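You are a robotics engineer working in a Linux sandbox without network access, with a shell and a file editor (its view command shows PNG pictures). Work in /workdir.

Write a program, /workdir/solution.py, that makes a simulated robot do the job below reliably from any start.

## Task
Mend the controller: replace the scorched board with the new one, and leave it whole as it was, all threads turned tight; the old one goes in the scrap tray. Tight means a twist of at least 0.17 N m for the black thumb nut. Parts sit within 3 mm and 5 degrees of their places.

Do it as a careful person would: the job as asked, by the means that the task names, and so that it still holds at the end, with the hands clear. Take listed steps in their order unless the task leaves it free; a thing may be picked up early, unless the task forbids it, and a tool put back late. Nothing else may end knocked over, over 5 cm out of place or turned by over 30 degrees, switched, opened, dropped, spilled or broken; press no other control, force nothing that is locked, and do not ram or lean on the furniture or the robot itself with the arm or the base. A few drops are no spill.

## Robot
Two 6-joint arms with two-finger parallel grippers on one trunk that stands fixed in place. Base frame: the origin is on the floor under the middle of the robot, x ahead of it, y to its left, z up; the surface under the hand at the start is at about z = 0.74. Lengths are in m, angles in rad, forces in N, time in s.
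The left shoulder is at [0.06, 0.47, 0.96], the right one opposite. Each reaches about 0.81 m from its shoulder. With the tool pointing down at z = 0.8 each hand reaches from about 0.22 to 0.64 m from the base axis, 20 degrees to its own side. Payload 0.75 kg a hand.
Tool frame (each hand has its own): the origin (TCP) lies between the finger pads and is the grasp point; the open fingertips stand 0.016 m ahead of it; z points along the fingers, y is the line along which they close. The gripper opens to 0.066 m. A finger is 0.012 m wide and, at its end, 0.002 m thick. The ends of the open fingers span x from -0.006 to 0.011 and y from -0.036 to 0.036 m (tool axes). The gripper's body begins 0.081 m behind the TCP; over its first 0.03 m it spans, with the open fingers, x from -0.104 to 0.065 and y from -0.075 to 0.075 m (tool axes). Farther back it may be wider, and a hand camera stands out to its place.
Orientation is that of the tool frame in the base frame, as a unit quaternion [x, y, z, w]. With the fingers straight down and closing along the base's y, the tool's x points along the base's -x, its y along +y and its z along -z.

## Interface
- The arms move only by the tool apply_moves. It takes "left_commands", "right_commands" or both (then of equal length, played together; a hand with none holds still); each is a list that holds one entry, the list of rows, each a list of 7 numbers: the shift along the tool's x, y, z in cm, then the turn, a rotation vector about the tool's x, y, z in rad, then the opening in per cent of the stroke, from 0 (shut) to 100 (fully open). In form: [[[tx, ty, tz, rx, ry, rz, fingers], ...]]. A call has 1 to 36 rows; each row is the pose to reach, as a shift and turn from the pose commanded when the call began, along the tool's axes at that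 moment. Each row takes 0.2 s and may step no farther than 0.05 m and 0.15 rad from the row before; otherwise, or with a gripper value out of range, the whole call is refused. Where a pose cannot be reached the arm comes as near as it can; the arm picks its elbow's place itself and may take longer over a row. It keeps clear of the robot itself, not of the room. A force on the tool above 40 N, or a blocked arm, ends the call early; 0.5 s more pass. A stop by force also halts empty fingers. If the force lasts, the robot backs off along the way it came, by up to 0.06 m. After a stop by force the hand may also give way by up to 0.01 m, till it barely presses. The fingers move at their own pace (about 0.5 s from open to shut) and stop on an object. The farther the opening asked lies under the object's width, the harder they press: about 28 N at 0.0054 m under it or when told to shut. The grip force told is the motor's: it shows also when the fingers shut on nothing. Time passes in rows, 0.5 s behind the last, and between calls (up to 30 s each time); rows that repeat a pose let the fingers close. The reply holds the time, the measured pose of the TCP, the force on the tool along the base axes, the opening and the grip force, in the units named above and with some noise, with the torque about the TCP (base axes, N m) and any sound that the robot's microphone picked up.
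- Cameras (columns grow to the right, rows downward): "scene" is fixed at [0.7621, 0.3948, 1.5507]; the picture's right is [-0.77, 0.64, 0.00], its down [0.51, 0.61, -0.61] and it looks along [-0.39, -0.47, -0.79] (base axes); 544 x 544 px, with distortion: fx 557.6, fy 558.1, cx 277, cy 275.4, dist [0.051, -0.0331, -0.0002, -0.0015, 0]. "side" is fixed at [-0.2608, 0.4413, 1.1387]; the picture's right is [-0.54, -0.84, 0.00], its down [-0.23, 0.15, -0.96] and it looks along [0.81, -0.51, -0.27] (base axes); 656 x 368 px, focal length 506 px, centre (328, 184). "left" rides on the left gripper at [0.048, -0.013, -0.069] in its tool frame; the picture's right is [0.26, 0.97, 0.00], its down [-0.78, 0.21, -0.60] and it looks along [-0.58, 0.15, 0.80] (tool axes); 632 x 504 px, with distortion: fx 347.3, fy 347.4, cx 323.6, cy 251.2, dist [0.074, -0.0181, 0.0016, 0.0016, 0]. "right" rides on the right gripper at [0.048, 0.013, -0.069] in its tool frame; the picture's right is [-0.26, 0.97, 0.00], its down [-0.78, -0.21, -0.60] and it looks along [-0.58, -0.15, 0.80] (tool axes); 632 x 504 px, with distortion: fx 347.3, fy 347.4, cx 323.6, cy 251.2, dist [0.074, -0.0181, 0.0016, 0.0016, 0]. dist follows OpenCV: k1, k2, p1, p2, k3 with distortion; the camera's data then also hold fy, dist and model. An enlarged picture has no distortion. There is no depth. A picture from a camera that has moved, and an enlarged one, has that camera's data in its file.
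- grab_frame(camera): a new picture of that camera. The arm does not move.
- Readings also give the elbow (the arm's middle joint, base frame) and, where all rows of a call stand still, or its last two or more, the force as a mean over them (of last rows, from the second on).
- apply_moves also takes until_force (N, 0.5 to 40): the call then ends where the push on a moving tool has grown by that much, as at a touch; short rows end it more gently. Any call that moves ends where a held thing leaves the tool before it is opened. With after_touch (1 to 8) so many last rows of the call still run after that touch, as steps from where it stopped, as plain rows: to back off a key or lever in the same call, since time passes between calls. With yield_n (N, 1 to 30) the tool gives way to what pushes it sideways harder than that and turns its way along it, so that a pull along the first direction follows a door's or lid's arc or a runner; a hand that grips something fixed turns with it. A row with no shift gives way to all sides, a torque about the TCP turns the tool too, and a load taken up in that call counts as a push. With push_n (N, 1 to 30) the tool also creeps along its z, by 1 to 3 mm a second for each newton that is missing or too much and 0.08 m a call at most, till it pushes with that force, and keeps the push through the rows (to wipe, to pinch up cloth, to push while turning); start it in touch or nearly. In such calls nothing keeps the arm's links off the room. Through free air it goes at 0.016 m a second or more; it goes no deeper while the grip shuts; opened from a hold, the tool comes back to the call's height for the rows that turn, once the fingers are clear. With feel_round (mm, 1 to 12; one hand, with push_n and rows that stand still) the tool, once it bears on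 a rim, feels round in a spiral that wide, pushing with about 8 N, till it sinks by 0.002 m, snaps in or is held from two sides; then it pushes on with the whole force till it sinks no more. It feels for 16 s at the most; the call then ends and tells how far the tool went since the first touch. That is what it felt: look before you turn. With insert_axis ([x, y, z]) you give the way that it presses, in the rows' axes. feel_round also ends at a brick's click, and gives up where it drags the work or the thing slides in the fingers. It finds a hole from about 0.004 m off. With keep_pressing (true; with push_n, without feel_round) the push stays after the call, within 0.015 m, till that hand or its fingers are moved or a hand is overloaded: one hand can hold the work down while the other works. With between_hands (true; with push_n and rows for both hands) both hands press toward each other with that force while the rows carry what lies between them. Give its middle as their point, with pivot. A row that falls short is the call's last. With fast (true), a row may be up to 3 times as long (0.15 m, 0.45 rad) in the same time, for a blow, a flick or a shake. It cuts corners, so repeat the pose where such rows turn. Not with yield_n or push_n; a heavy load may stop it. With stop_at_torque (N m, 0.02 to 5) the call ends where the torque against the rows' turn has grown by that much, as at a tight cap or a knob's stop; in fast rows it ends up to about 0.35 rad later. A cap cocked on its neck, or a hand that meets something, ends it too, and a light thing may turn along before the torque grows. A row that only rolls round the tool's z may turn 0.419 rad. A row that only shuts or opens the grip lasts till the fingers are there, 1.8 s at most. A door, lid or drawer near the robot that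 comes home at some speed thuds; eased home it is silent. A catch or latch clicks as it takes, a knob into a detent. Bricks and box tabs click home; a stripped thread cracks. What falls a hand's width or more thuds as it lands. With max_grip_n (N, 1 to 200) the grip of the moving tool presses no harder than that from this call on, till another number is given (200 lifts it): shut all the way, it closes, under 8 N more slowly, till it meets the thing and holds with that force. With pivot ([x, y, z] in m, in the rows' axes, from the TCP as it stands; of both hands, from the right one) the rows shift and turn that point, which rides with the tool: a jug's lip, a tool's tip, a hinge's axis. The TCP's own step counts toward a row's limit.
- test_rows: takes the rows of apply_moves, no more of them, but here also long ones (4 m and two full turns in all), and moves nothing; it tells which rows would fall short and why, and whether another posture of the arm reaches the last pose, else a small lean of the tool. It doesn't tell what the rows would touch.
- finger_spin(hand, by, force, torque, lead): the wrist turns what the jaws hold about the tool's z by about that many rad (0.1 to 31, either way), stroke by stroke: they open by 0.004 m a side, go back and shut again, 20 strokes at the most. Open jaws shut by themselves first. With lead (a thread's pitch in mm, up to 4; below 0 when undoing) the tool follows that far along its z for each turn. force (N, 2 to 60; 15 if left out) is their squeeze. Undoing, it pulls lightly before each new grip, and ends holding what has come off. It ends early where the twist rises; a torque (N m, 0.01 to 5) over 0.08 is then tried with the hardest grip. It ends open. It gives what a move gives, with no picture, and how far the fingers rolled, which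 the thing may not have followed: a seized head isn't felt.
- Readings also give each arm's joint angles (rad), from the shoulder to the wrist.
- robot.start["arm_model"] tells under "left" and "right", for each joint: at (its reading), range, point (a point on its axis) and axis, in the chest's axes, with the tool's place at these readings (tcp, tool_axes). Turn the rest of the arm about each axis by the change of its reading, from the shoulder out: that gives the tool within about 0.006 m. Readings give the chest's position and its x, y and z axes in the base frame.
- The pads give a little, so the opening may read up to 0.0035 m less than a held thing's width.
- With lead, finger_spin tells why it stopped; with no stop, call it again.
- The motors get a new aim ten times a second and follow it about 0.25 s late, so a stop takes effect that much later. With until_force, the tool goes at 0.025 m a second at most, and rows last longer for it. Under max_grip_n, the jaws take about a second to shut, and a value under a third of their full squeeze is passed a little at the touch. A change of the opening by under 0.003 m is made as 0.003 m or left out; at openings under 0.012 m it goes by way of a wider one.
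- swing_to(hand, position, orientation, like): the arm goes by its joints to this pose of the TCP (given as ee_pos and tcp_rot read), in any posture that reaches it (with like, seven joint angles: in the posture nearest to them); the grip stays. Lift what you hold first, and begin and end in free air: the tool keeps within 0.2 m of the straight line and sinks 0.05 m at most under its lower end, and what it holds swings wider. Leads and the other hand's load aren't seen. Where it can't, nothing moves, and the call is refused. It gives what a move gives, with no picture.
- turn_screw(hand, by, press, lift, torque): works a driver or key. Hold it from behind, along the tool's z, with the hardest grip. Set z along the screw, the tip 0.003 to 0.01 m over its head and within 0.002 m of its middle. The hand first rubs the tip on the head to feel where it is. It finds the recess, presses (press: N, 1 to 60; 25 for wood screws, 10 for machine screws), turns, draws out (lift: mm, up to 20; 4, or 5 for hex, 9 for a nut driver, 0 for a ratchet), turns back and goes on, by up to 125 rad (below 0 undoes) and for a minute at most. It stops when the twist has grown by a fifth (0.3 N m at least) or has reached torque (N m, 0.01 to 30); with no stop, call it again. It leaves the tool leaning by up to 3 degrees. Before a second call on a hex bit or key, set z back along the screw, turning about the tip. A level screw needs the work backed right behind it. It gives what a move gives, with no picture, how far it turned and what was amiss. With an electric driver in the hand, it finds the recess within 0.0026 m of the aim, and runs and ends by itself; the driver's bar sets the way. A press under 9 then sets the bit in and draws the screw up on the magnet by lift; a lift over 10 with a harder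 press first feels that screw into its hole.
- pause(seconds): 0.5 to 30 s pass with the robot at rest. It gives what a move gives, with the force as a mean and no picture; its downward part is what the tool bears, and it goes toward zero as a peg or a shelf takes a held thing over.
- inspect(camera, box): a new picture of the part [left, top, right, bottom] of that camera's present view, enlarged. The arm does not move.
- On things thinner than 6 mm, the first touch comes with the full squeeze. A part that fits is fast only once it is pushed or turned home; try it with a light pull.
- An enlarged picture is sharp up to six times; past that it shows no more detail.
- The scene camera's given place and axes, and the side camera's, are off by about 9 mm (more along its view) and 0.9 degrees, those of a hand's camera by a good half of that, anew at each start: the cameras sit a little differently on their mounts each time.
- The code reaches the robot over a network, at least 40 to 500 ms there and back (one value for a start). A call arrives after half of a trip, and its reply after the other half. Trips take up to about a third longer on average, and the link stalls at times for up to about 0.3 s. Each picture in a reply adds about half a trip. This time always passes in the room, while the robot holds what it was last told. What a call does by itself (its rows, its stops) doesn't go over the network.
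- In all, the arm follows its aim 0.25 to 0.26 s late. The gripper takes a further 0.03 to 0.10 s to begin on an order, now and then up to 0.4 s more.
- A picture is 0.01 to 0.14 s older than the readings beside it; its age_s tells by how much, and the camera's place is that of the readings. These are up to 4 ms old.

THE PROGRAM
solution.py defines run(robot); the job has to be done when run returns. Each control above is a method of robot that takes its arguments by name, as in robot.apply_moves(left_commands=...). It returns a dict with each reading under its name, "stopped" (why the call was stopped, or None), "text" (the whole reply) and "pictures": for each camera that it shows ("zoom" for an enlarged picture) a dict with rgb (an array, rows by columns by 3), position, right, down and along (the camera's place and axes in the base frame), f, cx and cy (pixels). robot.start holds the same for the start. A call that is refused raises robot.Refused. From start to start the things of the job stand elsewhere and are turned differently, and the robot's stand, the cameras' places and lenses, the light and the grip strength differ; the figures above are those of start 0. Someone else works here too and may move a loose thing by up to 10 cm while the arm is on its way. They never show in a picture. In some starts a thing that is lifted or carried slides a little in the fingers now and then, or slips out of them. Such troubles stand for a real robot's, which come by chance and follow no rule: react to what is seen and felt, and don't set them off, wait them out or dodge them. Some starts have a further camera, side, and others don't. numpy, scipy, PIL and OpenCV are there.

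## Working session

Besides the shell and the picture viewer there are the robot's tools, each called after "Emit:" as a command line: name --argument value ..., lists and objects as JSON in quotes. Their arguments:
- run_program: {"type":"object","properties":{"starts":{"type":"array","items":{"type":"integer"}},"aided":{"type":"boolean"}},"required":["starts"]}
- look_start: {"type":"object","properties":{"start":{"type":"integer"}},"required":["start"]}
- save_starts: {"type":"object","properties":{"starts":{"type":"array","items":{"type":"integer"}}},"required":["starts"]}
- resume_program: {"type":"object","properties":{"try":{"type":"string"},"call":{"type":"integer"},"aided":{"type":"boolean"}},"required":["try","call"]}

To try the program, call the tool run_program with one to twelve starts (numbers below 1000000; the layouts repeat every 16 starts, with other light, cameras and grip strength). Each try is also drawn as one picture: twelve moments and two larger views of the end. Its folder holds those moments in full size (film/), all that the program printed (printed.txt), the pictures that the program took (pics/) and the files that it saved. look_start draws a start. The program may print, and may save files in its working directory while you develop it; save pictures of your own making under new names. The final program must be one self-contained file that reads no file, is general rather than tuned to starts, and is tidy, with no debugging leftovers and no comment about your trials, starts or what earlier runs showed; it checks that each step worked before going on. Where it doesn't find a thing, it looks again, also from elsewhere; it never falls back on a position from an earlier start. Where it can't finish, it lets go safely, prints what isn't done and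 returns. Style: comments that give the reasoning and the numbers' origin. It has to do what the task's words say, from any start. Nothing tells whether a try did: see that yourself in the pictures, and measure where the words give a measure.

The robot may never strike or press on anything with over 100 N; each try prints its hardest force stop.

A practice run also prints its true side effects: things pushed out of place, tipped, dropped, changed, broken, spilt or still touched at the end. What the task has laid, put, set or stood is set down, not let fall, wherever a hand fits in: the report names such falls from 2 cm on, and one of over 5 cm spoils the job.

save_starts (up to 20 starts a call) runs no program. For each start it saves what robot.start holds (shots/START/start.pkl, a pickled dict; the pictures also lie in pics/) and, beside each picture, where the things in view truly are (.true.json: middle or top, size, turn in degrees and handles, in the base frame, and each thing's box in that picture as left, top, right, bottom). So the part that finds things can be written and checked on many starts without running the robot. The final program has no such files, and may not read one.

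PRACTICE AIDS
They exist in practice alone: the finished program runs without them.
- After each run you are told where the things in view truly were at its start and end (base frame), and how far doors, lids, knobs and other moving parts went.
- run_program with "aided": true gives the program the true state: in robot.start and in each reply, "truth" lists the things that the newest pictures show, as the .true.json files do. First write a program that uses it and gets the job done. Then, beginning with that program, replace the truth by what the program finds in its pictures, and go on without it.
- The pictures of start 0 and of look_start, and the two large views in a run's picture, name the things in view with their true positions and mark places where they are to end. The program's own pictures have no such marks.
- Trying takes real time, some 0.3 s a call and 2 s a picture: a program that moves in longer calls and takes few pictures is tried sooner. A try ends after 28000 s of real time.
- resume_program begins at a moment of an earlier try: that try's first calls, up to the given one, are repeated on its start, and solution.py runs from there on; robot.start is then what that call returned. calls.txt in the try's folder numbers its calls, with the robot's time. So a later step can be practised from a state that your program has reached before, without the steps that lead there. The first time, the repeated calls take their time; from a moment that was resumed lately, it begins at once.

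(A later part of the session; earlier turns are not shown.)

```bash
        self.track(hand, controller)

    def fit_hood(self):
        hand, controller = self.right, self.controller
        if hand.held is not self.hood:
            seat = controller.pose @ HOOD_SEAT
            grips = [(cost + max(0, 0.02 - hand.ease(seat @ grip)), grip) for cost, grip in fan_grips(0, False)]
            grip = self.reach_for(hand, self.hood, grips, STROKE, [(0.07, 0.006), (0.022, 0.002), (0, 0.001)])
            self.clasp(hand, (0.036, 0.043))
            hand.held, hand.grasp, self.hood.stands = self.hood, inv(grip), False
            hand.move(raised(hand.pose, 0.02))
            hand.check_grasp()
        over = (STUD_TOP - PLINTH + 12) * MM

        def target(height):
            return raised(controller.pose @ HOOD_SEAT, height) @ inv(hand.grasp)
        # The hood hides the base from straight above, so look from a little beyond it.
        beyond = inv(hand.grasp)[:3, 0] * (-0.045, -0.045, 0)
        self.travel(hand, raised(controller.pose @ pose(beyond) @ HOOD_SEAT, over + 0.01) @ inv(hand.grasp))
        self.close_in(hand, controller, pose(beyond) @ HOOD_SEAT, [(over + 0.01, 0.005)])
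        self.close_in(hand, controller, HOOD_SEAT, [(over, 0.001)])
        hand.follow(hand.path(target(0.03), 0.01))
        hand.move(target(0.012), 0.0004, tries=8)
        print('  hood', tw(gap(target(0), hand.pose)), hand.force); self.look(hand.photo(), controller)  #dbg
        hand.ease_to(target(-0.002))
        print('  hood', tw(gap(target(0), hand.pose)), hand.force)  #dbg
        self.hood_on = True
        self.dress()
        self.let_go(hand, STROKE, 0.04)
        self.track(hand, controller)

    def fit_nut(self, stud):
        hand, controller, nut = self.right, self.controller, self.nuts[stud]
        if hand.held is not nut:
            grips = [(0.002 * abs(heading), flat(0, 0, 0, -yaw_of(nut.pose)) @ nut_grip(heading))
                     for heading in np.arange(-2, 3) * np.pi / 4]
            self.reach_for(hand, nut, grips, 0.036, [(0.07, 0.006), (0.02, 0.001), (0, 0.0005)])
            self.clasp(hand, (0.017, 0.024), 15)
            hand.held, hand.grasp, nut.stands = nut, inv(nut_grip(0)), False
            hand.move(raised(hand.pose, 0.02))
            hand.check_grasp()
        tip = (STUD_TOP - PLINTH - HOOD_HEIGHT) * MM
        self.travel(hand, raised(controller.pose @ NUT_SEATS[stud], tip + 0.025) @ nut_grip(np.pi / 2))
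        self.track(hand, controller)
        hand.roll(-SWING - hand.angles[5])
        goal = self.over_nut(stud, 0) @ inv(nut_grip(0))
        self.close_in(hand, controller, goal, [(tip + 0.014, 0.001), (tip + 0.003, 0.0004)])

    def steps(self):
        return [("look round", self.survey), ("plan", self.plan),
                ("bring the controller within reach", lambda: self.move_controller(self.workplace)),
                ("undo the left nut", lambda: self.undo_nut(0)),
                ("undo the right nut", lambda: self.undo_nut(1)),
                ("lift off the hood", self.lift_hood),
                ("tell the scorched board", self.tell_scorched),
                ("pull the scorched board", self.pull_board),
                ("lay it in the scrap tray", self.scrap_board),
                ("fit the new board", self.fit_board),
                ("put the hood on", self.fit_hood),
                ("tighten the left nut", lambda: self.fit_nut(0))]

    def attempt(self, step):
        step()
E
cat > dev/dbg2.py <<'E'

import pickle, builtins, io, time, traceback
np.set_printoptions(precision=1, suppress=True, linewidth=250)
CALLS=[0];SHOT=[0]
def print(*a,**k):
    with open('log.txt','a') as f: builtins.print(*a,file=f,**k)
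def tw(p):
    t=to_twist(p) if np.shape(p)==(4,4) else np.array(p)
    return '[%.1f %.1f %.1f | %.1f %.1f %.1f]'%tuple(t*[1e3,1e3,1e3,1/DEG,1/DEG,1/DEG])
def shot(picture,fit,tag):
    im=np.ascontiguousarray(picture.rgb[:,:,::-1])
    if fit is not None and hasattr(fit,'hits') and len(fit.hits)==len(fit.trace.pixels):
        for p,h in zip(fit.trace.pixels,fit.hits): im[int(round(p[1])),int(round(p[0]))]=(0,255,0) if h else (0,0,255)
    SHOT[0]+=1;cv2.imwrite('s%03d_c%d_%s.jpg'%(SHOT[0],CALLS[0],tag.replace(' ','_')),im,[1,92])
class Proxy:
    def __init__(s,r): s.r=r;s.start=r.start;s.Refused=r.Refused;s.t=0
    def __getattr__(s,n):
        def f(**k):
            out=getattr(s.r,n)(**k);CALLS[0]+=1;s.t=out.get('t',s.t)
            if n=='apply_moves':
                if out['stopped']: print('  STOP',CALLS[0],out['stopped'][:150])
                h=[l for l in out['text'].splitlines() if 'heard' in l]
                if h: print('  HEARD',CALLS[0],h)
            return out
        return f
class P(pickle.Pickler):
    def persistent_id(s,o):
        if isinstance(o,Proxy): return 'robot'
        if isinstance(o,type) and globals().get(o.__name__) is o and o.__module__==Job.__module__: return o.__name__
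def checkpoint(job,name):
    with open(name,'wb') as f: P(f).dump((job,CALLS[0]))
def thaw(path,robot):
    class U(pickle.Unpickler):
        def persistent_load(s,i): return robot if i=='robot' else globals()[i]
    job,CALLS[0]=U(open(path,'rb')).load();return job
_attempt=Job.attempt
def attempt(job,step,*a,**k):
    n=job.__dict__.get('step_no',0);checkpoint(job,'ck%d.pkl'%n);print('=== step',n,job.steps()[n][0],'call',CALLS[0],'t',job.robot.t,'cpu %.0f'%time.process_time())
    _attempt(job,step,*a,**k);job.step_no=n+1
Job.attempt=attempt
def run(robot):
    robot=Proxy(robot)
    job=thaw(RESUME,robot) if RESUME else Job(robot)
    try:
        for name,step in job.steps()[job.__dict__.get('step_no',0):UNTIL]: job.attempt(step)
        checkpoint(job,'ck%d.pkl'%job.step_no);print('=== end',job.step_no,'call',CALLS[0],'t',robot.t)
        if 'extra' in globals(): extra(job)
    except Exception: print(traceback.format_exc()[-900:]);builtins.print('FAILED at step',job.__dict__.get('step_no',0))
E
cat > dev/mk2.sh <<'E'
#!/bin/bash
# usage: mk2.sh [run_dir step [until [extra.py]]]
cd /workdir; R=None; [ -n "$1" ] && [ "$1" != - ] && { R="'/workdir/runs/$1/ck$2.pkl'"; grep -E "=== (step|end) $2 " runs/$1/log.txt; }
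( cat src/[a-h]_*.py dev/dbg2.py; echo "RESUME=$R; UNTIL=${3:-None}"; [ -n "$4" ] && cat dev/$4 ) > solution.py; python3 -m py_compile solution.py
E
chmod +x dev/mk2.sh; dev/mk2.sh - 0 2; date
```

```text
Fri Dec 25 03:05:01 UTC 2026
```

Emit:
run_program --starts '[9]'

```text
start 9: the program ran to its end; ended at 27 s after 16 calls; force stops 0; side effects: none; picture: runs/021_start9/film.png
truly, at the start (base frame, m): controller base middle [0.476, -0.145, 0.78], turned -61.0 degrees; fan hood middle [0.476, -0.145, 0.791], turned -61.0 degrees; board middle [0.347, -0.276, 0.773], turned -65.0 degrees; black thumb nut middle [0.446, -0.09, 0.821], turned -61.0 degrees; black thumb nut middle [0.507, -0.201, 0.821], turned -61.0 degrees; scrap top [0.445, 0.13, 0.744], turned -90.0 degrees; card rest middle [0.345, -0.273, 0.751], turned -65.0 degrees; scrap tray middle [0.445, 0.13, 0.754], turned -90.0 degrees; controller leaflet middle [0.71, -0.12, 0.873], turned -97.0 degrees
truly, at the end (base frame, m): controller base middle [0.476, -0.145, 0.78], turned -61.0 degrees; fan hood middle [0.476, -0.145, 0.791], turned -61.0 degrees; board middle [0.347, -0.276, 0.773], turned -65.0 degrees; black thumb nut middle [0.446, -0.09, 0.821], turned -61.0 degrees; black thumb nut middle [0.507, -0.201, 0.821], turned -61.0 degrees; scrap top [0.445, 0.13, 0.744], turned -90.0 degrees; card rest middle [0.345, -0.273, 0.751], turned -65.0 degrees; label middle [0.443, 0.5, 0.815], turned -90.0 degrees; label feeder middle [0.476, 0.5, 0.777], turned -90.0 degrees; scrap tray middle [0.445, 0.13, 0.754], turned -90.0 degrees; mailer right inner wall middle [0.357, 0.653, 0.741], turned to 0.0 degrees (shut 90.0, open 0.0)
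truly, parts that move: mailer right inner wall turns from 90 (shut) to 0 (open) degrees: 0 at the start, 0 to 0 on the way, 0 at the end
```

```bash
cd /workdir; dev/lastlog 230
```

```text
runs/021_start9/
=== step 0 look round call 0 t 0 cpu 1
  see r controller 0.80/304 [0.3 -0.0 1.2 | 2.5 -1.1 -0.1] chi 3
  see r controller 0.72/323 [6.8 10.4 2.2 | 0.9 -1.0 -1.6] chi 14
  see r card rest 0.76/229 [-0.1 -0.2 1.3 | 0.0 -1.9 0.0] chi 6
  see r card rest 0.65/116 [-2.0 1.4 1.4 | -0.1 -0.5 -0.3] chi 3
  see r card rest 0.71/251 [-0.4 1.2 0.4 | -0.0 -0.5 -0.2] chi 3
  see l scrap tray 0.93/138 [-0.1 -0.2 -8.7 | -2.8 -0.1 0.0] chi 1
  see l scrap tray 0.97/115 [-13.8 -13.9 9.6 | -1.8 -2.0 -2.2] chi 13
  see l scrap tray 0.92/133 [3.7 -0.8 -6.0 | -2.3 -2.4 -0.2] chi 7
=== step 1 plan call 16 t 26.5 cpu 10
plan 0.017391425718161886 [463.9 -133.9 740.0 | 0.0 0.0 -59.8] [375.0 -45.0 740.0 | 0.0 0.0 -60.0]
=== end 2 call 16 t 26.5
```

```bash
cd /workdir && wc -l src/*.py dev/dbg2.py && cat src/a_geo.py src/d_arm.py
```

```text
   66 src/a_geo.py
  362 src/b_vis.py
  139 src/c_models.py
  257 src/d_arm.py
   58 src/e_world.py
  196 src/f_cell.py
  229 src/g_hands.py
  443 src/h_job.py
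   48 dev/dbg2.py
 1798 total
from functools import cached_property

import cv2
import numpy as np
from scipy.spatial import ConvexHull
from scipy.spatial.transform import Rotation

MM = 1e-3
DEG = np.pi / 180
EX, EY, EZ = np.eye(3)


# ---------------------------------------------------------------------------
# Poses: 4 x 4 matrices; a twist is a shift (m) and a rotation vector (rad).
# ---------------------------------------------------------------------------

def rot(vector):
    return cv2.Rodrigues(np.asarray(vector, float))[0]


def rotvec(matrix):
    return Rotation.from_matrix(matrix[:3, :3]).as_rotvec()


def pose(place=(0, 0, 0), turn=np.eye(3)):
    result = np.eye(4)
    result[:3, :3], result[:3, 3] = turn, place
    return result


def flat(x, y, z, yaw=0.0):
    return pose((x, y, z), rot(EZ * yaw))


def inv(p):
    return pose(-p[:3, :3].T @ p[:3, 3], p[:3, :3].T)


def carry(p, points):
    return np.asarray(points, float) @ p[:3, :3].T + p[:3, 3]


def from_twist(twist):
    return pose(twist[:3], rot(twist[3:]))


def to_twist(p):
    return np.r_[p[:3, 3], rotvec(p)]


def yaw_of(p):
    return np.arctan2(p[1, 0], p[0, 0])


def wrap(angle):
    return (angle + np.pi) % (2 * np.pi) - np.pi


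def norm(vector):
    return float(np.linalg.norm(vector))


def unit(vectors):
    vectors = np.asarray(vectors, float)
    return vectors / np.maximum(np.linalg.norm(vectors, axis=-1, keepdims=True), 1e-12)


# ---------------------------------------------------------------------------
# Moving: soft joints with friction, whose readings are some degrees off.
# ---------------------------------------------------------------------------

STROKE = 0.066
JOINTS = [0, 1, 3, 4, 5, 6]         # the third of the seven readings is a dummy
JITTER = np.array([1.2, 1.5, 2, 3, 3, 3]) * 1e-3    # chance error of a joint's resting place
STIFFNESS = np.array([200, 265, 350, 65, 90, 22])   # N m / rad: motor torque over the lag
ELBOW_STRAIGHT = np.arctan2(0.06, 0.30)             # the upper arm is cranked by 0.06 m
DOWN = np.diag([-1.0, 1.0, -1.0])   # fingers down, closing along y


class Upset(Exception):
    """A step didn't go as meant. It may be tried again after a fresh look."""


class Trouble(Exception):
    """A step didn't work, and trying again is no use."""


def hand_down(place, heading=0.0, lean=0.0, flipped=False):
    """A tool's pose. The fingers point down, or lean their tips toward the heading, and close
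    across it. The camera trails behind them, unless the hand is flipped."""
    return pose(place, rot(EZ * heading) @ rot(-EY * lean) @ DOWN @ rot(EZ * np.pi * flipped))


def raised(p, height):
    return pose(EZ * height) @ p


def gap(a, b):
    """The twist, in base axes and about a's origin, that takes pose a to pose b."""
    return np.r_[b[:3, 3] - a[:3, 3], rotvec(b[:3, :3] @ a[:3, :3].T)]


class Chain:
    """An arm's kinematics, from the model that the robot gives."""

    def __init__(self, model, chest):
        self.rest = np.array(model["at"])[JOINTS]
        self.limits = np.array(model["range"])[JOINTS]
        self.points = np.array(model["point"])[JOINTS] + chest
        self.axes = unit(np.array(model["axis"])[JOINTS])
        u, _, v = np.linalg.svd(np.array(model["tool_axes"]).T)
        self.tool = pose(np.array(model["tcp"]) + chest, u @ v)
        self.shoulder, elbow, wrist = self.points[[1, 2, 4]]
        self.span = norm(elbow - self.shoulder) + norm(wrist - elbow)
        self.wrist = carry(inv(self.tool), wrist)

    def unfold(self, angles):
        """The tool's pose, and each joint's point and axis."""
        link, points, axes = np.eye(4), [], []
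        for point, axis, turn in zip(self.points, self.axes, angles - self.rest):
            points.append(carry(link, point))
            axes.append(link[:3, :3] @ axis)
            spin = rot(axis * turn)
            link = link @ pose(point - spin @ point, spin)
        return link @ self.tool, np.array(points), np.array(axes)

    def forward(self, angles):
        return self.unfold(angles)[0]

    def rates(self, angles):
        tool, points, axes = self.unfold(angles)
        return tool, np.vstack([np.cross(axes, tool[:3, 3] - points).T, axes.T])

    def solve(self, target, seed):
        """The angles nearest to the seed for a pose, or the nearest that the elbow allows."""
        angles = np.array(seed, float)
        for _ in range(40):
            tool, rates = self.rates(angles)
            step = np.linalg.solve(rates.T @ rates + 1e-6 * np.eye(6), rates.T @ gap(tool, target))
            before = angles
            angles = angles + step / max(1, np.abs(step).max() / 0.4)
            angles[2] = max(angles[2], ELBOW_STRAIGHT + 0.02)
            if np.abs(angles - before).max() < 1e-6:
                break
        return angles


class Arm:
    """Takes a hand to true poses.

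    The estimator supplies what the readings are off by (`error`: six joint offsets and a
    shift). Friction lets each joint stop short of its aim on either side, by up to 0.02 rad
    at the shoulder, which is 12 mm at the hand. So every row aims beyond its goal by that
    play, joint by joint, and the play is learnt from where the joints come to rest.
    """

    def __init__(self, robot, name):
        self.robot, self.name = robot, name
        self.side = 1 if name == "left" else -1
        self.chain = Chain(robot.start["arm_model"][name], np.array(robot.start["chest position"]))
        self.error = np.zeros(9)
        self.take(robot.start)
        self.aim = self.chain.forward(self.angles)
        self.opening = self.width
        self.load = 0.0
        self.heard = ""
        self.play = np.c_[np.zeros(6), np.ones(6)]
        self.play_doubt = np.array([np.diag([0.005, 0.25]) ** 2] * 6)

    def take(self, reply):
        self.reply = reply
        self.read = pose(reply[self.name + "_ee_pos"],
                         Rotation.from_quat(reply[self.name + "_tcp_rot"]).as_matrix())
        self.angles = self.refined(np.array(reply[self.name + "_joint angles"])[JOINTS], self.read)
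        self.width = reply[self.name + "_width"]
        self.force = np.array(reply.get(self.name + "_mean force", reply[self.name + "_contact_force"]))
        self.torque = np.array(reply[self.name + "_moment"]) @ self.read[:3, 2]

    def refined(self, angles, read):
        """Joint angles refined by a pose that was read, each weighed by its noise: 0.12 mm
        and 1.2 mrad for the pose, 0.6 mrad for an angle."""
        tool, rates = self.chain.rates(angles)
        noise = rates @ rates.T * 0.6e-3 ** 2 + spread(0.12 * MM, 1.2e-3)
        return angles + 0.6e-3 ** 2 * rates.T @ np.linalg.solve(noise, gap(tool, read))

    def pose_at(self, angles, error=None):
        error = self.error if error is None else error
        return pose(error[6:]) @ self.chain.forward(angles + error[:6])

    @property
    def pose(self):
        return self.pose_at(self.angles)

    def angles_for(self, target, seed=None):
        """The readings at a true pose, elbow up, and with the wrist's roll within its range."""
        if seed is None:
            way = carry(target, self.chain.wrist) - self.chain.shoulder
            seed = np.array([-self.side * np.arctan2(way[1], way[0]), 0.4, 1.3, 0, 1.4, 0])
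            seed[5] = rotvec(inv(self.chain.forward(seed)) @ target)[2]
        angles = self.chain.solve(pose(-self.error[6:]) @ target, seed + self.error[:6]) - self.error[:6]
        angles[5] = wrap(angles[5])
        return angles

    def ease(self, target):
        """How far (m) a pose lies within reach. An angle to spare counts 0.1 m a radian, be it
        to a joint's limit or to the straight wrist, where two joints would fight."""
        spare = self.chain.span - norm(carry(target, self.chain.wrist) - self.chain.shoulder)
        if spare < 0:
            return spare
        angles = self.angles_for(target)
        low, high = self.chain.limits.T
        return min(spare, 0.1 * min(*(angles - low), *(high - angles), angles[4] - 0.15))

    def usual_play(self, angles):
        """Half the play of each joint; the shoulder's grows with the arm's overhang."""
        overhang = norm((self.chain.unfold(angles)[1][4] - self.chain.shoulder)[:2])
        return np.array([0.002, 0.004 + 0.028 * overhang, 0.005, 0.0015, 0.003, 0.0015])

    def lead(self, angles, force):
        """How far the aims have to lead the joints for the hand to exert a force."""
        return self.chain.rates(angles)[1][:3].T @ force / STIFFNESS

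    def call(self, rows, **options):
        """Plays rows of twists from the present aim; tells whether they ran to their end."""
        fingers = float(np.clip(100 * self.opening / STROKE, 0, 100))
        rows = [[*(row * np.array([100, 100, 100, 1, 1, 1])).round(5).tolist(), fingers] for row in rows]
        self.take(self.robot.apply_moves(**{self.name + "_commands": [rows]}, **options))
        self.heard += "".join(line for line in self.reply["text"].splitlines() if "heard" in line)
        if self.reply["stopped"]:
            # After a stop the robot aims at where the hand is.
            self.aim = self.chain.forward(self.angles + self.play[:, 0])
            self.play_doubt[:, 0, 0] += 0.008 ** 2
        return not self.reply["stopped"]

    def send(self, aims, opening=None, **options):
        """Plays joint aims as rows, with rows put in where a step would be too long."""
        self.opening = self.opening if opening is None else opening
        poses, last = [], self.aim
        for aim in np.clip(aims, *(self.chain.limits + (0.01, -0.01)).T):
            step = to_twist(inv(last) @ self.chain.forward(aim))
            count = int(max(norm(step[:3]) / 0.045, norm(step[3:]) / 0.14)) + 1
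            poses += [last @ from_twist(step * (k + 1) / count) for k in range(count)]
            last = poses[-1]
        while poses:
            turned = np.cumsum([norm(gap(a, b)[3:]) for a, b in zip([self.aim] + poses, poses)])
            count = min(36, int(np.sum(turned < 3.0)))
            if not self.call([to_twist(inv(self.aim) @ p) for p in poses[:count]], **options):
                raise Upset(f"the {self.name} hand was {self.reply['stopped']}")
            self.aim, poses = poses[count - 1], poses[count:]

    def roll(self, by, step=0.4, **options):
        """Turns the last joint alone, so that the others stay where their friction holds them."""
        count = int(abs(by) / step) + 1
        done = self.call([np.r_[np.zeros(5), by * (k + 1) / count] for k in range(count)], **options)
        if done:
            self.aim = self.aim @ flat(0, 0, 0, by)
        return done

    def path(self, target, step=0.035, start=None):
        """Readings along a straight line. The turn follows the joints, so the roll can't wrap."""
        start = self.angles if start is None else start
        origin, goal = self.pose_at(start), self.angles_for(target)
        count = int(max(norm(gap(origin, target)[:3]) / step, np.abs(goal - start).max() / 0.11)) + 1
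        angles = []
        for share in np.arange(1, count) / count:
            seed = start + share * (goal - start)
            place = origin[:3, 3] + share * (target[:3, 3] - origin[:3, 3])
            angles.append(self.angles_for(pose(place, self.pose_at(seed)[:3, :3]), seed))
        return np.array(angles + [goal])

    def follow(self, path, opening=None, free=True, relax=True):
        """One pass along a path of readings. In free air it also teaches the play."""
        start = self.angles
        steps = np.diff(np.vstack([start, path]), axis=0)
        half = self.usual_play(path[-1])
        ways = np.sign(steps) * (np.abs(path[-1] - start) + np.abs(steps) > 0.06 * half)
        bearing = np.array([self.lead(angles, EZ * self.load) for angles in path])
        middle, reach = self.play[:, 0] + bearing, self.play[:, 1] * half
        # Take up the play first, so that all joints set off together. At the end let the aim
        # back to the middle of the play, where the joints don't creep on.
        aims = [start + middle[0] + 0.8 * ways[0] * reach, *(path + middle + ways * reach)]
        aims += [aims[-1]] * 2 + [path[-1] + middle[-1]] * relax
        self.send(aims, opening)
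        self.play_doubt[:, 0, 0] += (0.0005 + 0.006 * min(np.abs(path[-1] - start)[:3].max(), 1)) ** 2
        for j in range(6) if free else ():
            way, moved = ways[-1, j], self.angles[j] - start[j]
            if len(path) < 3 and abs(moved) > 0.001:
                way = np.sign(moved)
            if way:
                lead = way * max(way * aims[-1][j], way * aims[-2][j]) - self.angles[j] - bearing[-1, j]
                rates, doubt = np.array([1, way * half[j]]), self.play_doubt[j]
                gain = doubt @ rates / (rates @ doubt @ rates + JITTER[j] ** 2)
                self.play[j] += gain * (lead - rates @ self.play[j])
                self.play[j, 1] = np.clip(self.play[j, 1], 0.4, 1.8)
                self.play_doubt[j] = doubt - np.outer(gain, rates @ doubt) + np.diag([0, 0.02]) ** 2

    def miss(self, target):
        """A turn counts by what it does 3 cm from the fingertips; height matters least."""
        miss = gap(self.pose, target)
        return max(norm(miss[:3] * (1, 1, 0.6)), 0.03 * norm(miss[3:]))

    def move(self, target, within=0.01, opening=None, tries=5):
        """Goes straight to a true pose in free air, and corrects until it is that near (m)."""
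        for attempt in range(tries):
            if self.miss(target) < within and (attempt or opening is None):
                break
            self.follow(self.path(target), opening)

    def ease_to(self, target, relax=True):
        """One slow pass toward a pose, where the hand may meet something on the way."""
        self.follow(self.path(target, 0.003), free=False, relax=relax)

    def press(self, force, at=None):
        """Pushes straight down (N), over and above the joints' friction, or stops pushing."""
        angles = self.angles if at is None else self.angles_for(at, self.angles)
        lead = self.lead(angles, -EZ * force)
        friction = np.tanh(lead / 0.002) * self.play[:, 1] * self.usual_play(angles)
        last, aim = self.chain.solve(self.aim, self.angles), angles + self.play[:, 0] + lead + friction
        self.send([last + (aim - last) * min(k / 3, 1) for k in range(1, 7)])

    def grip(self, opening, force=200):
        """Sets the fingers; 200 N lifts the limit on their squeeze."""
        self.send([self.chain.solve(self.aim, self.angles)] * 4, opening, max_grip_n=force)
```

```bash
cd /workdir && cat src/c_models.py src/e_world.py
```

```text
# ---------------------------------------------------------------------------
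# The parts, in mm, as measured in enlarged pictures. Each stands on z = 0.
# The controller's x runs along it, and the boards' heat sinks face that way.
# ---------------------------------------------------------------------------

BENCH = 0.74
STUD_X, STUD_TOP = 63.0, 80.5
PLINTH, HOOD_HEIGHT, FAN_HEIGHT = 14.0, 60.0, 14.3
NUT_RADIUS, NUT_HEIGHT = 10.8, 14.0
SLOTS, SLOT_FLOOR, GUIDE_TOP = (-34.0, -2.0, 30.0), 15.6, 41.6
BOARD_HEIGHT, BOARD_FRONT, BOARD_BACK = 50.0, 9.0, -3.1


def at_mm(x, y, z):
    return pose(np.array([x, y, z]) * MM)


HOOD_SEAT = at_mm(0, 0, PLINTH)
NUT_SEATS = [at_mm(side * STUD_X, 0, PLINTH + HOOD_HEIGHT) for side in (-1, 1)]
BOARD_SEATS = [at_mm(x, 0, SLOT_FLOOR) for x in SLOTS]
REST_SEAT = at_mm(0.4, 0, 7.8) @ pose(turn=rot(EY * 1.5 * DEG))


def finger_shape(width):
    """Both fingers in the tool's axes: wedges whose inner faces spread by 5.5 degrees."""
    shape = Shape()
    for side in (-1, 1):
        def section(back):
            inner = side * (width / MM / 2 + 0.0967 * back)
            outer = inner + side * (2.45 + 0.324 * back)
            far, near, z = -1.35 - 0.35 * back, 8.45 + 0.208 * back, 16 - back
            return [(far, inner, z), (near + 0.6, inner, z), (near, outer, z), (far, outer, z)]
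        tip = section(0)
        shape.line(tip[0], tip[1], -side * EY, EZ, -1, step=1)
        shape.line(tip[0], section(62)[0], -side * EY, -EX, -1, step=2)
        shape.line(tip[2], section(36)[2], EX, side * EY, -1, step=1.5)
        shape.hull(tip + section(70))
    return shape


def nut_shape():
    shape = Shape()
    shape.post(0, 0, NUT_RADIUS, 5.2, NUT_HEIGHT - 0.2, -1)
    shape.ring((0, 0, NUT_HEIGHT), 3.05, count=10, mark=True)
    return shape


def hood_shape():
    shape = Shape()
    shape.box((-76, -33, 0), (76, 33, HOOD_HEIGHT), trim=3, upright=0.3)
    shape.box((-20, -20, HOOD_HEIGHT), (20, 20, HOOD_HEIGHT + FAN_HEIGHT), -1, step=2, trim=3,
              upright=0)
    for side in (-1, 1):
        for slit in range(-6, 7):
            for way in (-1, 1):
                x = 8.1 * slit + 1.2 * way
                shape.line((x, 33 * side, 13), (x, 33 * side, 44.5), side * EY, way * EX, -1, 0.5,
                           step=8, mark=True)
    return shape


def loose_hood_shape():
    shape = hood_shape()
    for side in (-1, 1):
        shape.ring((side * STUD_X, 0, HOOD_HEIGHT), 3.0, tone=-1, count=16, mark=True)
    return shape


def shut_shape(nuts):
    """The controller under its hood, with the nuts that are on it."""
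    shape = Shape().join(hood_shape(), HOOD_SEAT)
    shape.box((-76, -33, 0), (76, 33, PLINTH), trim=3, weight=0.3, skip=("+z",), upright=0)
    for stud in nuts:
        shape.join(nut_shape(), NUT_SEATS[stud])
    return shape


def board_shape(sink=1):
    """A board on its edge, with the heat sink toward +x; sink is that one's tone."""
    shape = Shape()
    shape.box((-0.8, -23, 0), (0.8, 23, BOARD_HEIGHT), step=2)
    shape.box((0.8, -15.1, 29.5), (2.8, 15.1, BOARD_HEIGHT), sink, step=2, skip=("-x", "+x"))
    for y in 4.78 * np.arange(-3, 4):
        shape.box((2.8, y - 0.76, 29.5), (BOARD_FRONT, y + 0.76, BOARD_HEIGHT), sink, 0.5,
                  skip=("-x", "-z"), trim=0.5)
    for y in (-10, 10):
        shape.box((BOARD_BACK, y - 4.9, 34.2), (-0.8, y + 4.9, 47.9), -1, 0.5, skip=("+x",))
    return shape


def open_shape(boards):
    """The open controller; boards gives the tone of the heat sink in each slot that is filled."""
    shape = Shape()
    shape.box((-75.7, -32.8, 0), (75.7, 32.8, 13.4), weight=0.3, trim=3, upright=0)
    shape.box((-55, -28.5, PLINTH), (55, 28.5, SLOT_FLOOR), -1, skip=("-z",), upright=0)
    for side in (-1, 1):
        shape.post(STUD_X * side, 0, 4.35, PLINTH, 71, rims=(1, 0))
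        shape.post(STUD_X * side, 0, 2.5, 73, STUD_TOP, weight=0.5, rims=(0, 0))
    for slot, x in enumerate(SLOTS):
        shape.box((x - 4.4, -27.4, SLOT_FLOOR), (x + 4.4, 27.4, 24.6), -1, 0.5)
        for y in (-24.05, 24.05):
            shape.box((x - 3.5, y - 3.5, 24.6), (x + 3.5, y + 3.5, GUIDE_TOP), 1, step=1.5, trim=0.7)
        if slot in boards:
            shape.join(board_shape(boards[slot]), BOARD_SEATS[slot])
    return shape


def rest_shape():
    shape = Shape()
    shape.box((-29.8, -34.85, 0), (29.8, 34.85, 7.2), -1, trim=2, upright=0.3)
    shape.box((-9.8, -29, 7.2), (9.8, 29, 21.4), -1, 0.5, skip=("-z",))
    return shape


def tray_shape():
    shape = Shape()
    shape.box((-75, -55, 1), (75, 55, 27), step=4, trim=12, upright=0)
    return shape


def mirrored(*points):
    return [(i * x, j * y, z) for x, y, z in points for i in (-1, 1) for j in (-1, 1)]


def hood_marks(foot):
    top = foot + HOOD_HEIGHT
    return {"dark": mirrored((17, 17, top + FAN_HEIGHT), (14, 5, top + FAN_HEIGHT), (5, 14, top + FAN_HEIGHT)),
            "sage": mirrored((38, 26, top), (70, 27, top), (42, 8, top))}


SHUT_MARKS = hood_marks(PLINTH)
OPEN_MARKS = {"green": mirrored((50, 24, 16), (50, 10, 16), (18, 8, 16)), "grey": mirrored((68, 25, 14))}
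REST_MARKS = {"dark": mirrored((25, 30, 7), (25, 10, 7), (8, 31, 7)),
              "grey": mirrored((45, 20, 0), (20, 50, 0))}
TRAY_MARKS = {"yellow": mirrored((68, 48, 26), (68, 15, 26), (25, 48, 26), (25, 15, 4)),
              "grey": mirrored((95, 30, 14), (45, 75, 14))}
NUT_MARKS = {"dark": mirrored((5, 5, 12)), "grey": mirrored((23, 10, 7), (10, 23, 7))}

# ---------------------------------------------------------------------------
# Knowing: one Kalman filter for the arms' errors and the places of the things.
# ---------------------------------------------------------------------------

class Estimate:
    """Named blocks of unknowns with a joint covariance.

    A thing that stands on the bench has x, y and yaw. Seeing it gives six numbers, so the
    other three, and every further look, go to correct the arm that carries the camera.
    """

    def __init__(self):
        self.value, self.doubt, self.slots = np.zeros(0), np.zeros((0, 0)), {}

    def set(self, name, value, spread):
        if name not in self.slots:
            self.slots[name] = np.arange(len(value)) + len(self.value)
            self.value = np.r_[self.value, value]
            self.doubt = np.pad(self.doubt, (0, len(value)))
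        slots = self.slots[name]
        self.value[slots] = value
        self.doubt[slots], self.doubt[:, slots] = 0, 0
        self.loosen(name, spread)

    def loosen(self, name, spread):
        self.doubt[self.slots[name], self.slots[name]] += np.square(spread)

    def __getitem__(self, name):
        return self.value[self.slots[name]]

    def __contains__(self, name):
        return name in self.slots

    def linearise(self, names, model):
        """A modelled pose, and its rates (in its own axes) over all unknowns."""
        expected = model(*(self[name] for name in names))
        rates = np.zeros((6, len(self.value)))
        for slot in np.concatenate([self.slots[name] for name in names]):
            nudged = self.value.copy()
            nudged[slot] += 1e-5
            rates[:, slot] = to_twist(inv(expected) @ model(*(nudged[self.slots[n]] for n in names))) / 1e-5
        return expected, rates

    def expect(self, names, model):
        expected, rates = self.linearise(names, model)
        return expected, rates @ self.doubt @ rates.T

    def update(self, names, model, seen, noise):
        """Takes in a measured pose; repeated, since the first guess may be degrees off."""
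        before = self.value.copy()
        for _ in range(3):
            expected, rates = self.linearise(names, model)
            gain = self.doubt @ rates.T @ np.linalg.inv(rates @ self.doubt @ rates.T + noise)
            self.value = before + gain @ (to_twist(inv(expected) @ seen) + rates @ (self.value - before))
        self.doubt = self.doubt - gain @ rates @ self.doubt
        self.doubt = (self.doubt + self.doubt.T) / 2
```

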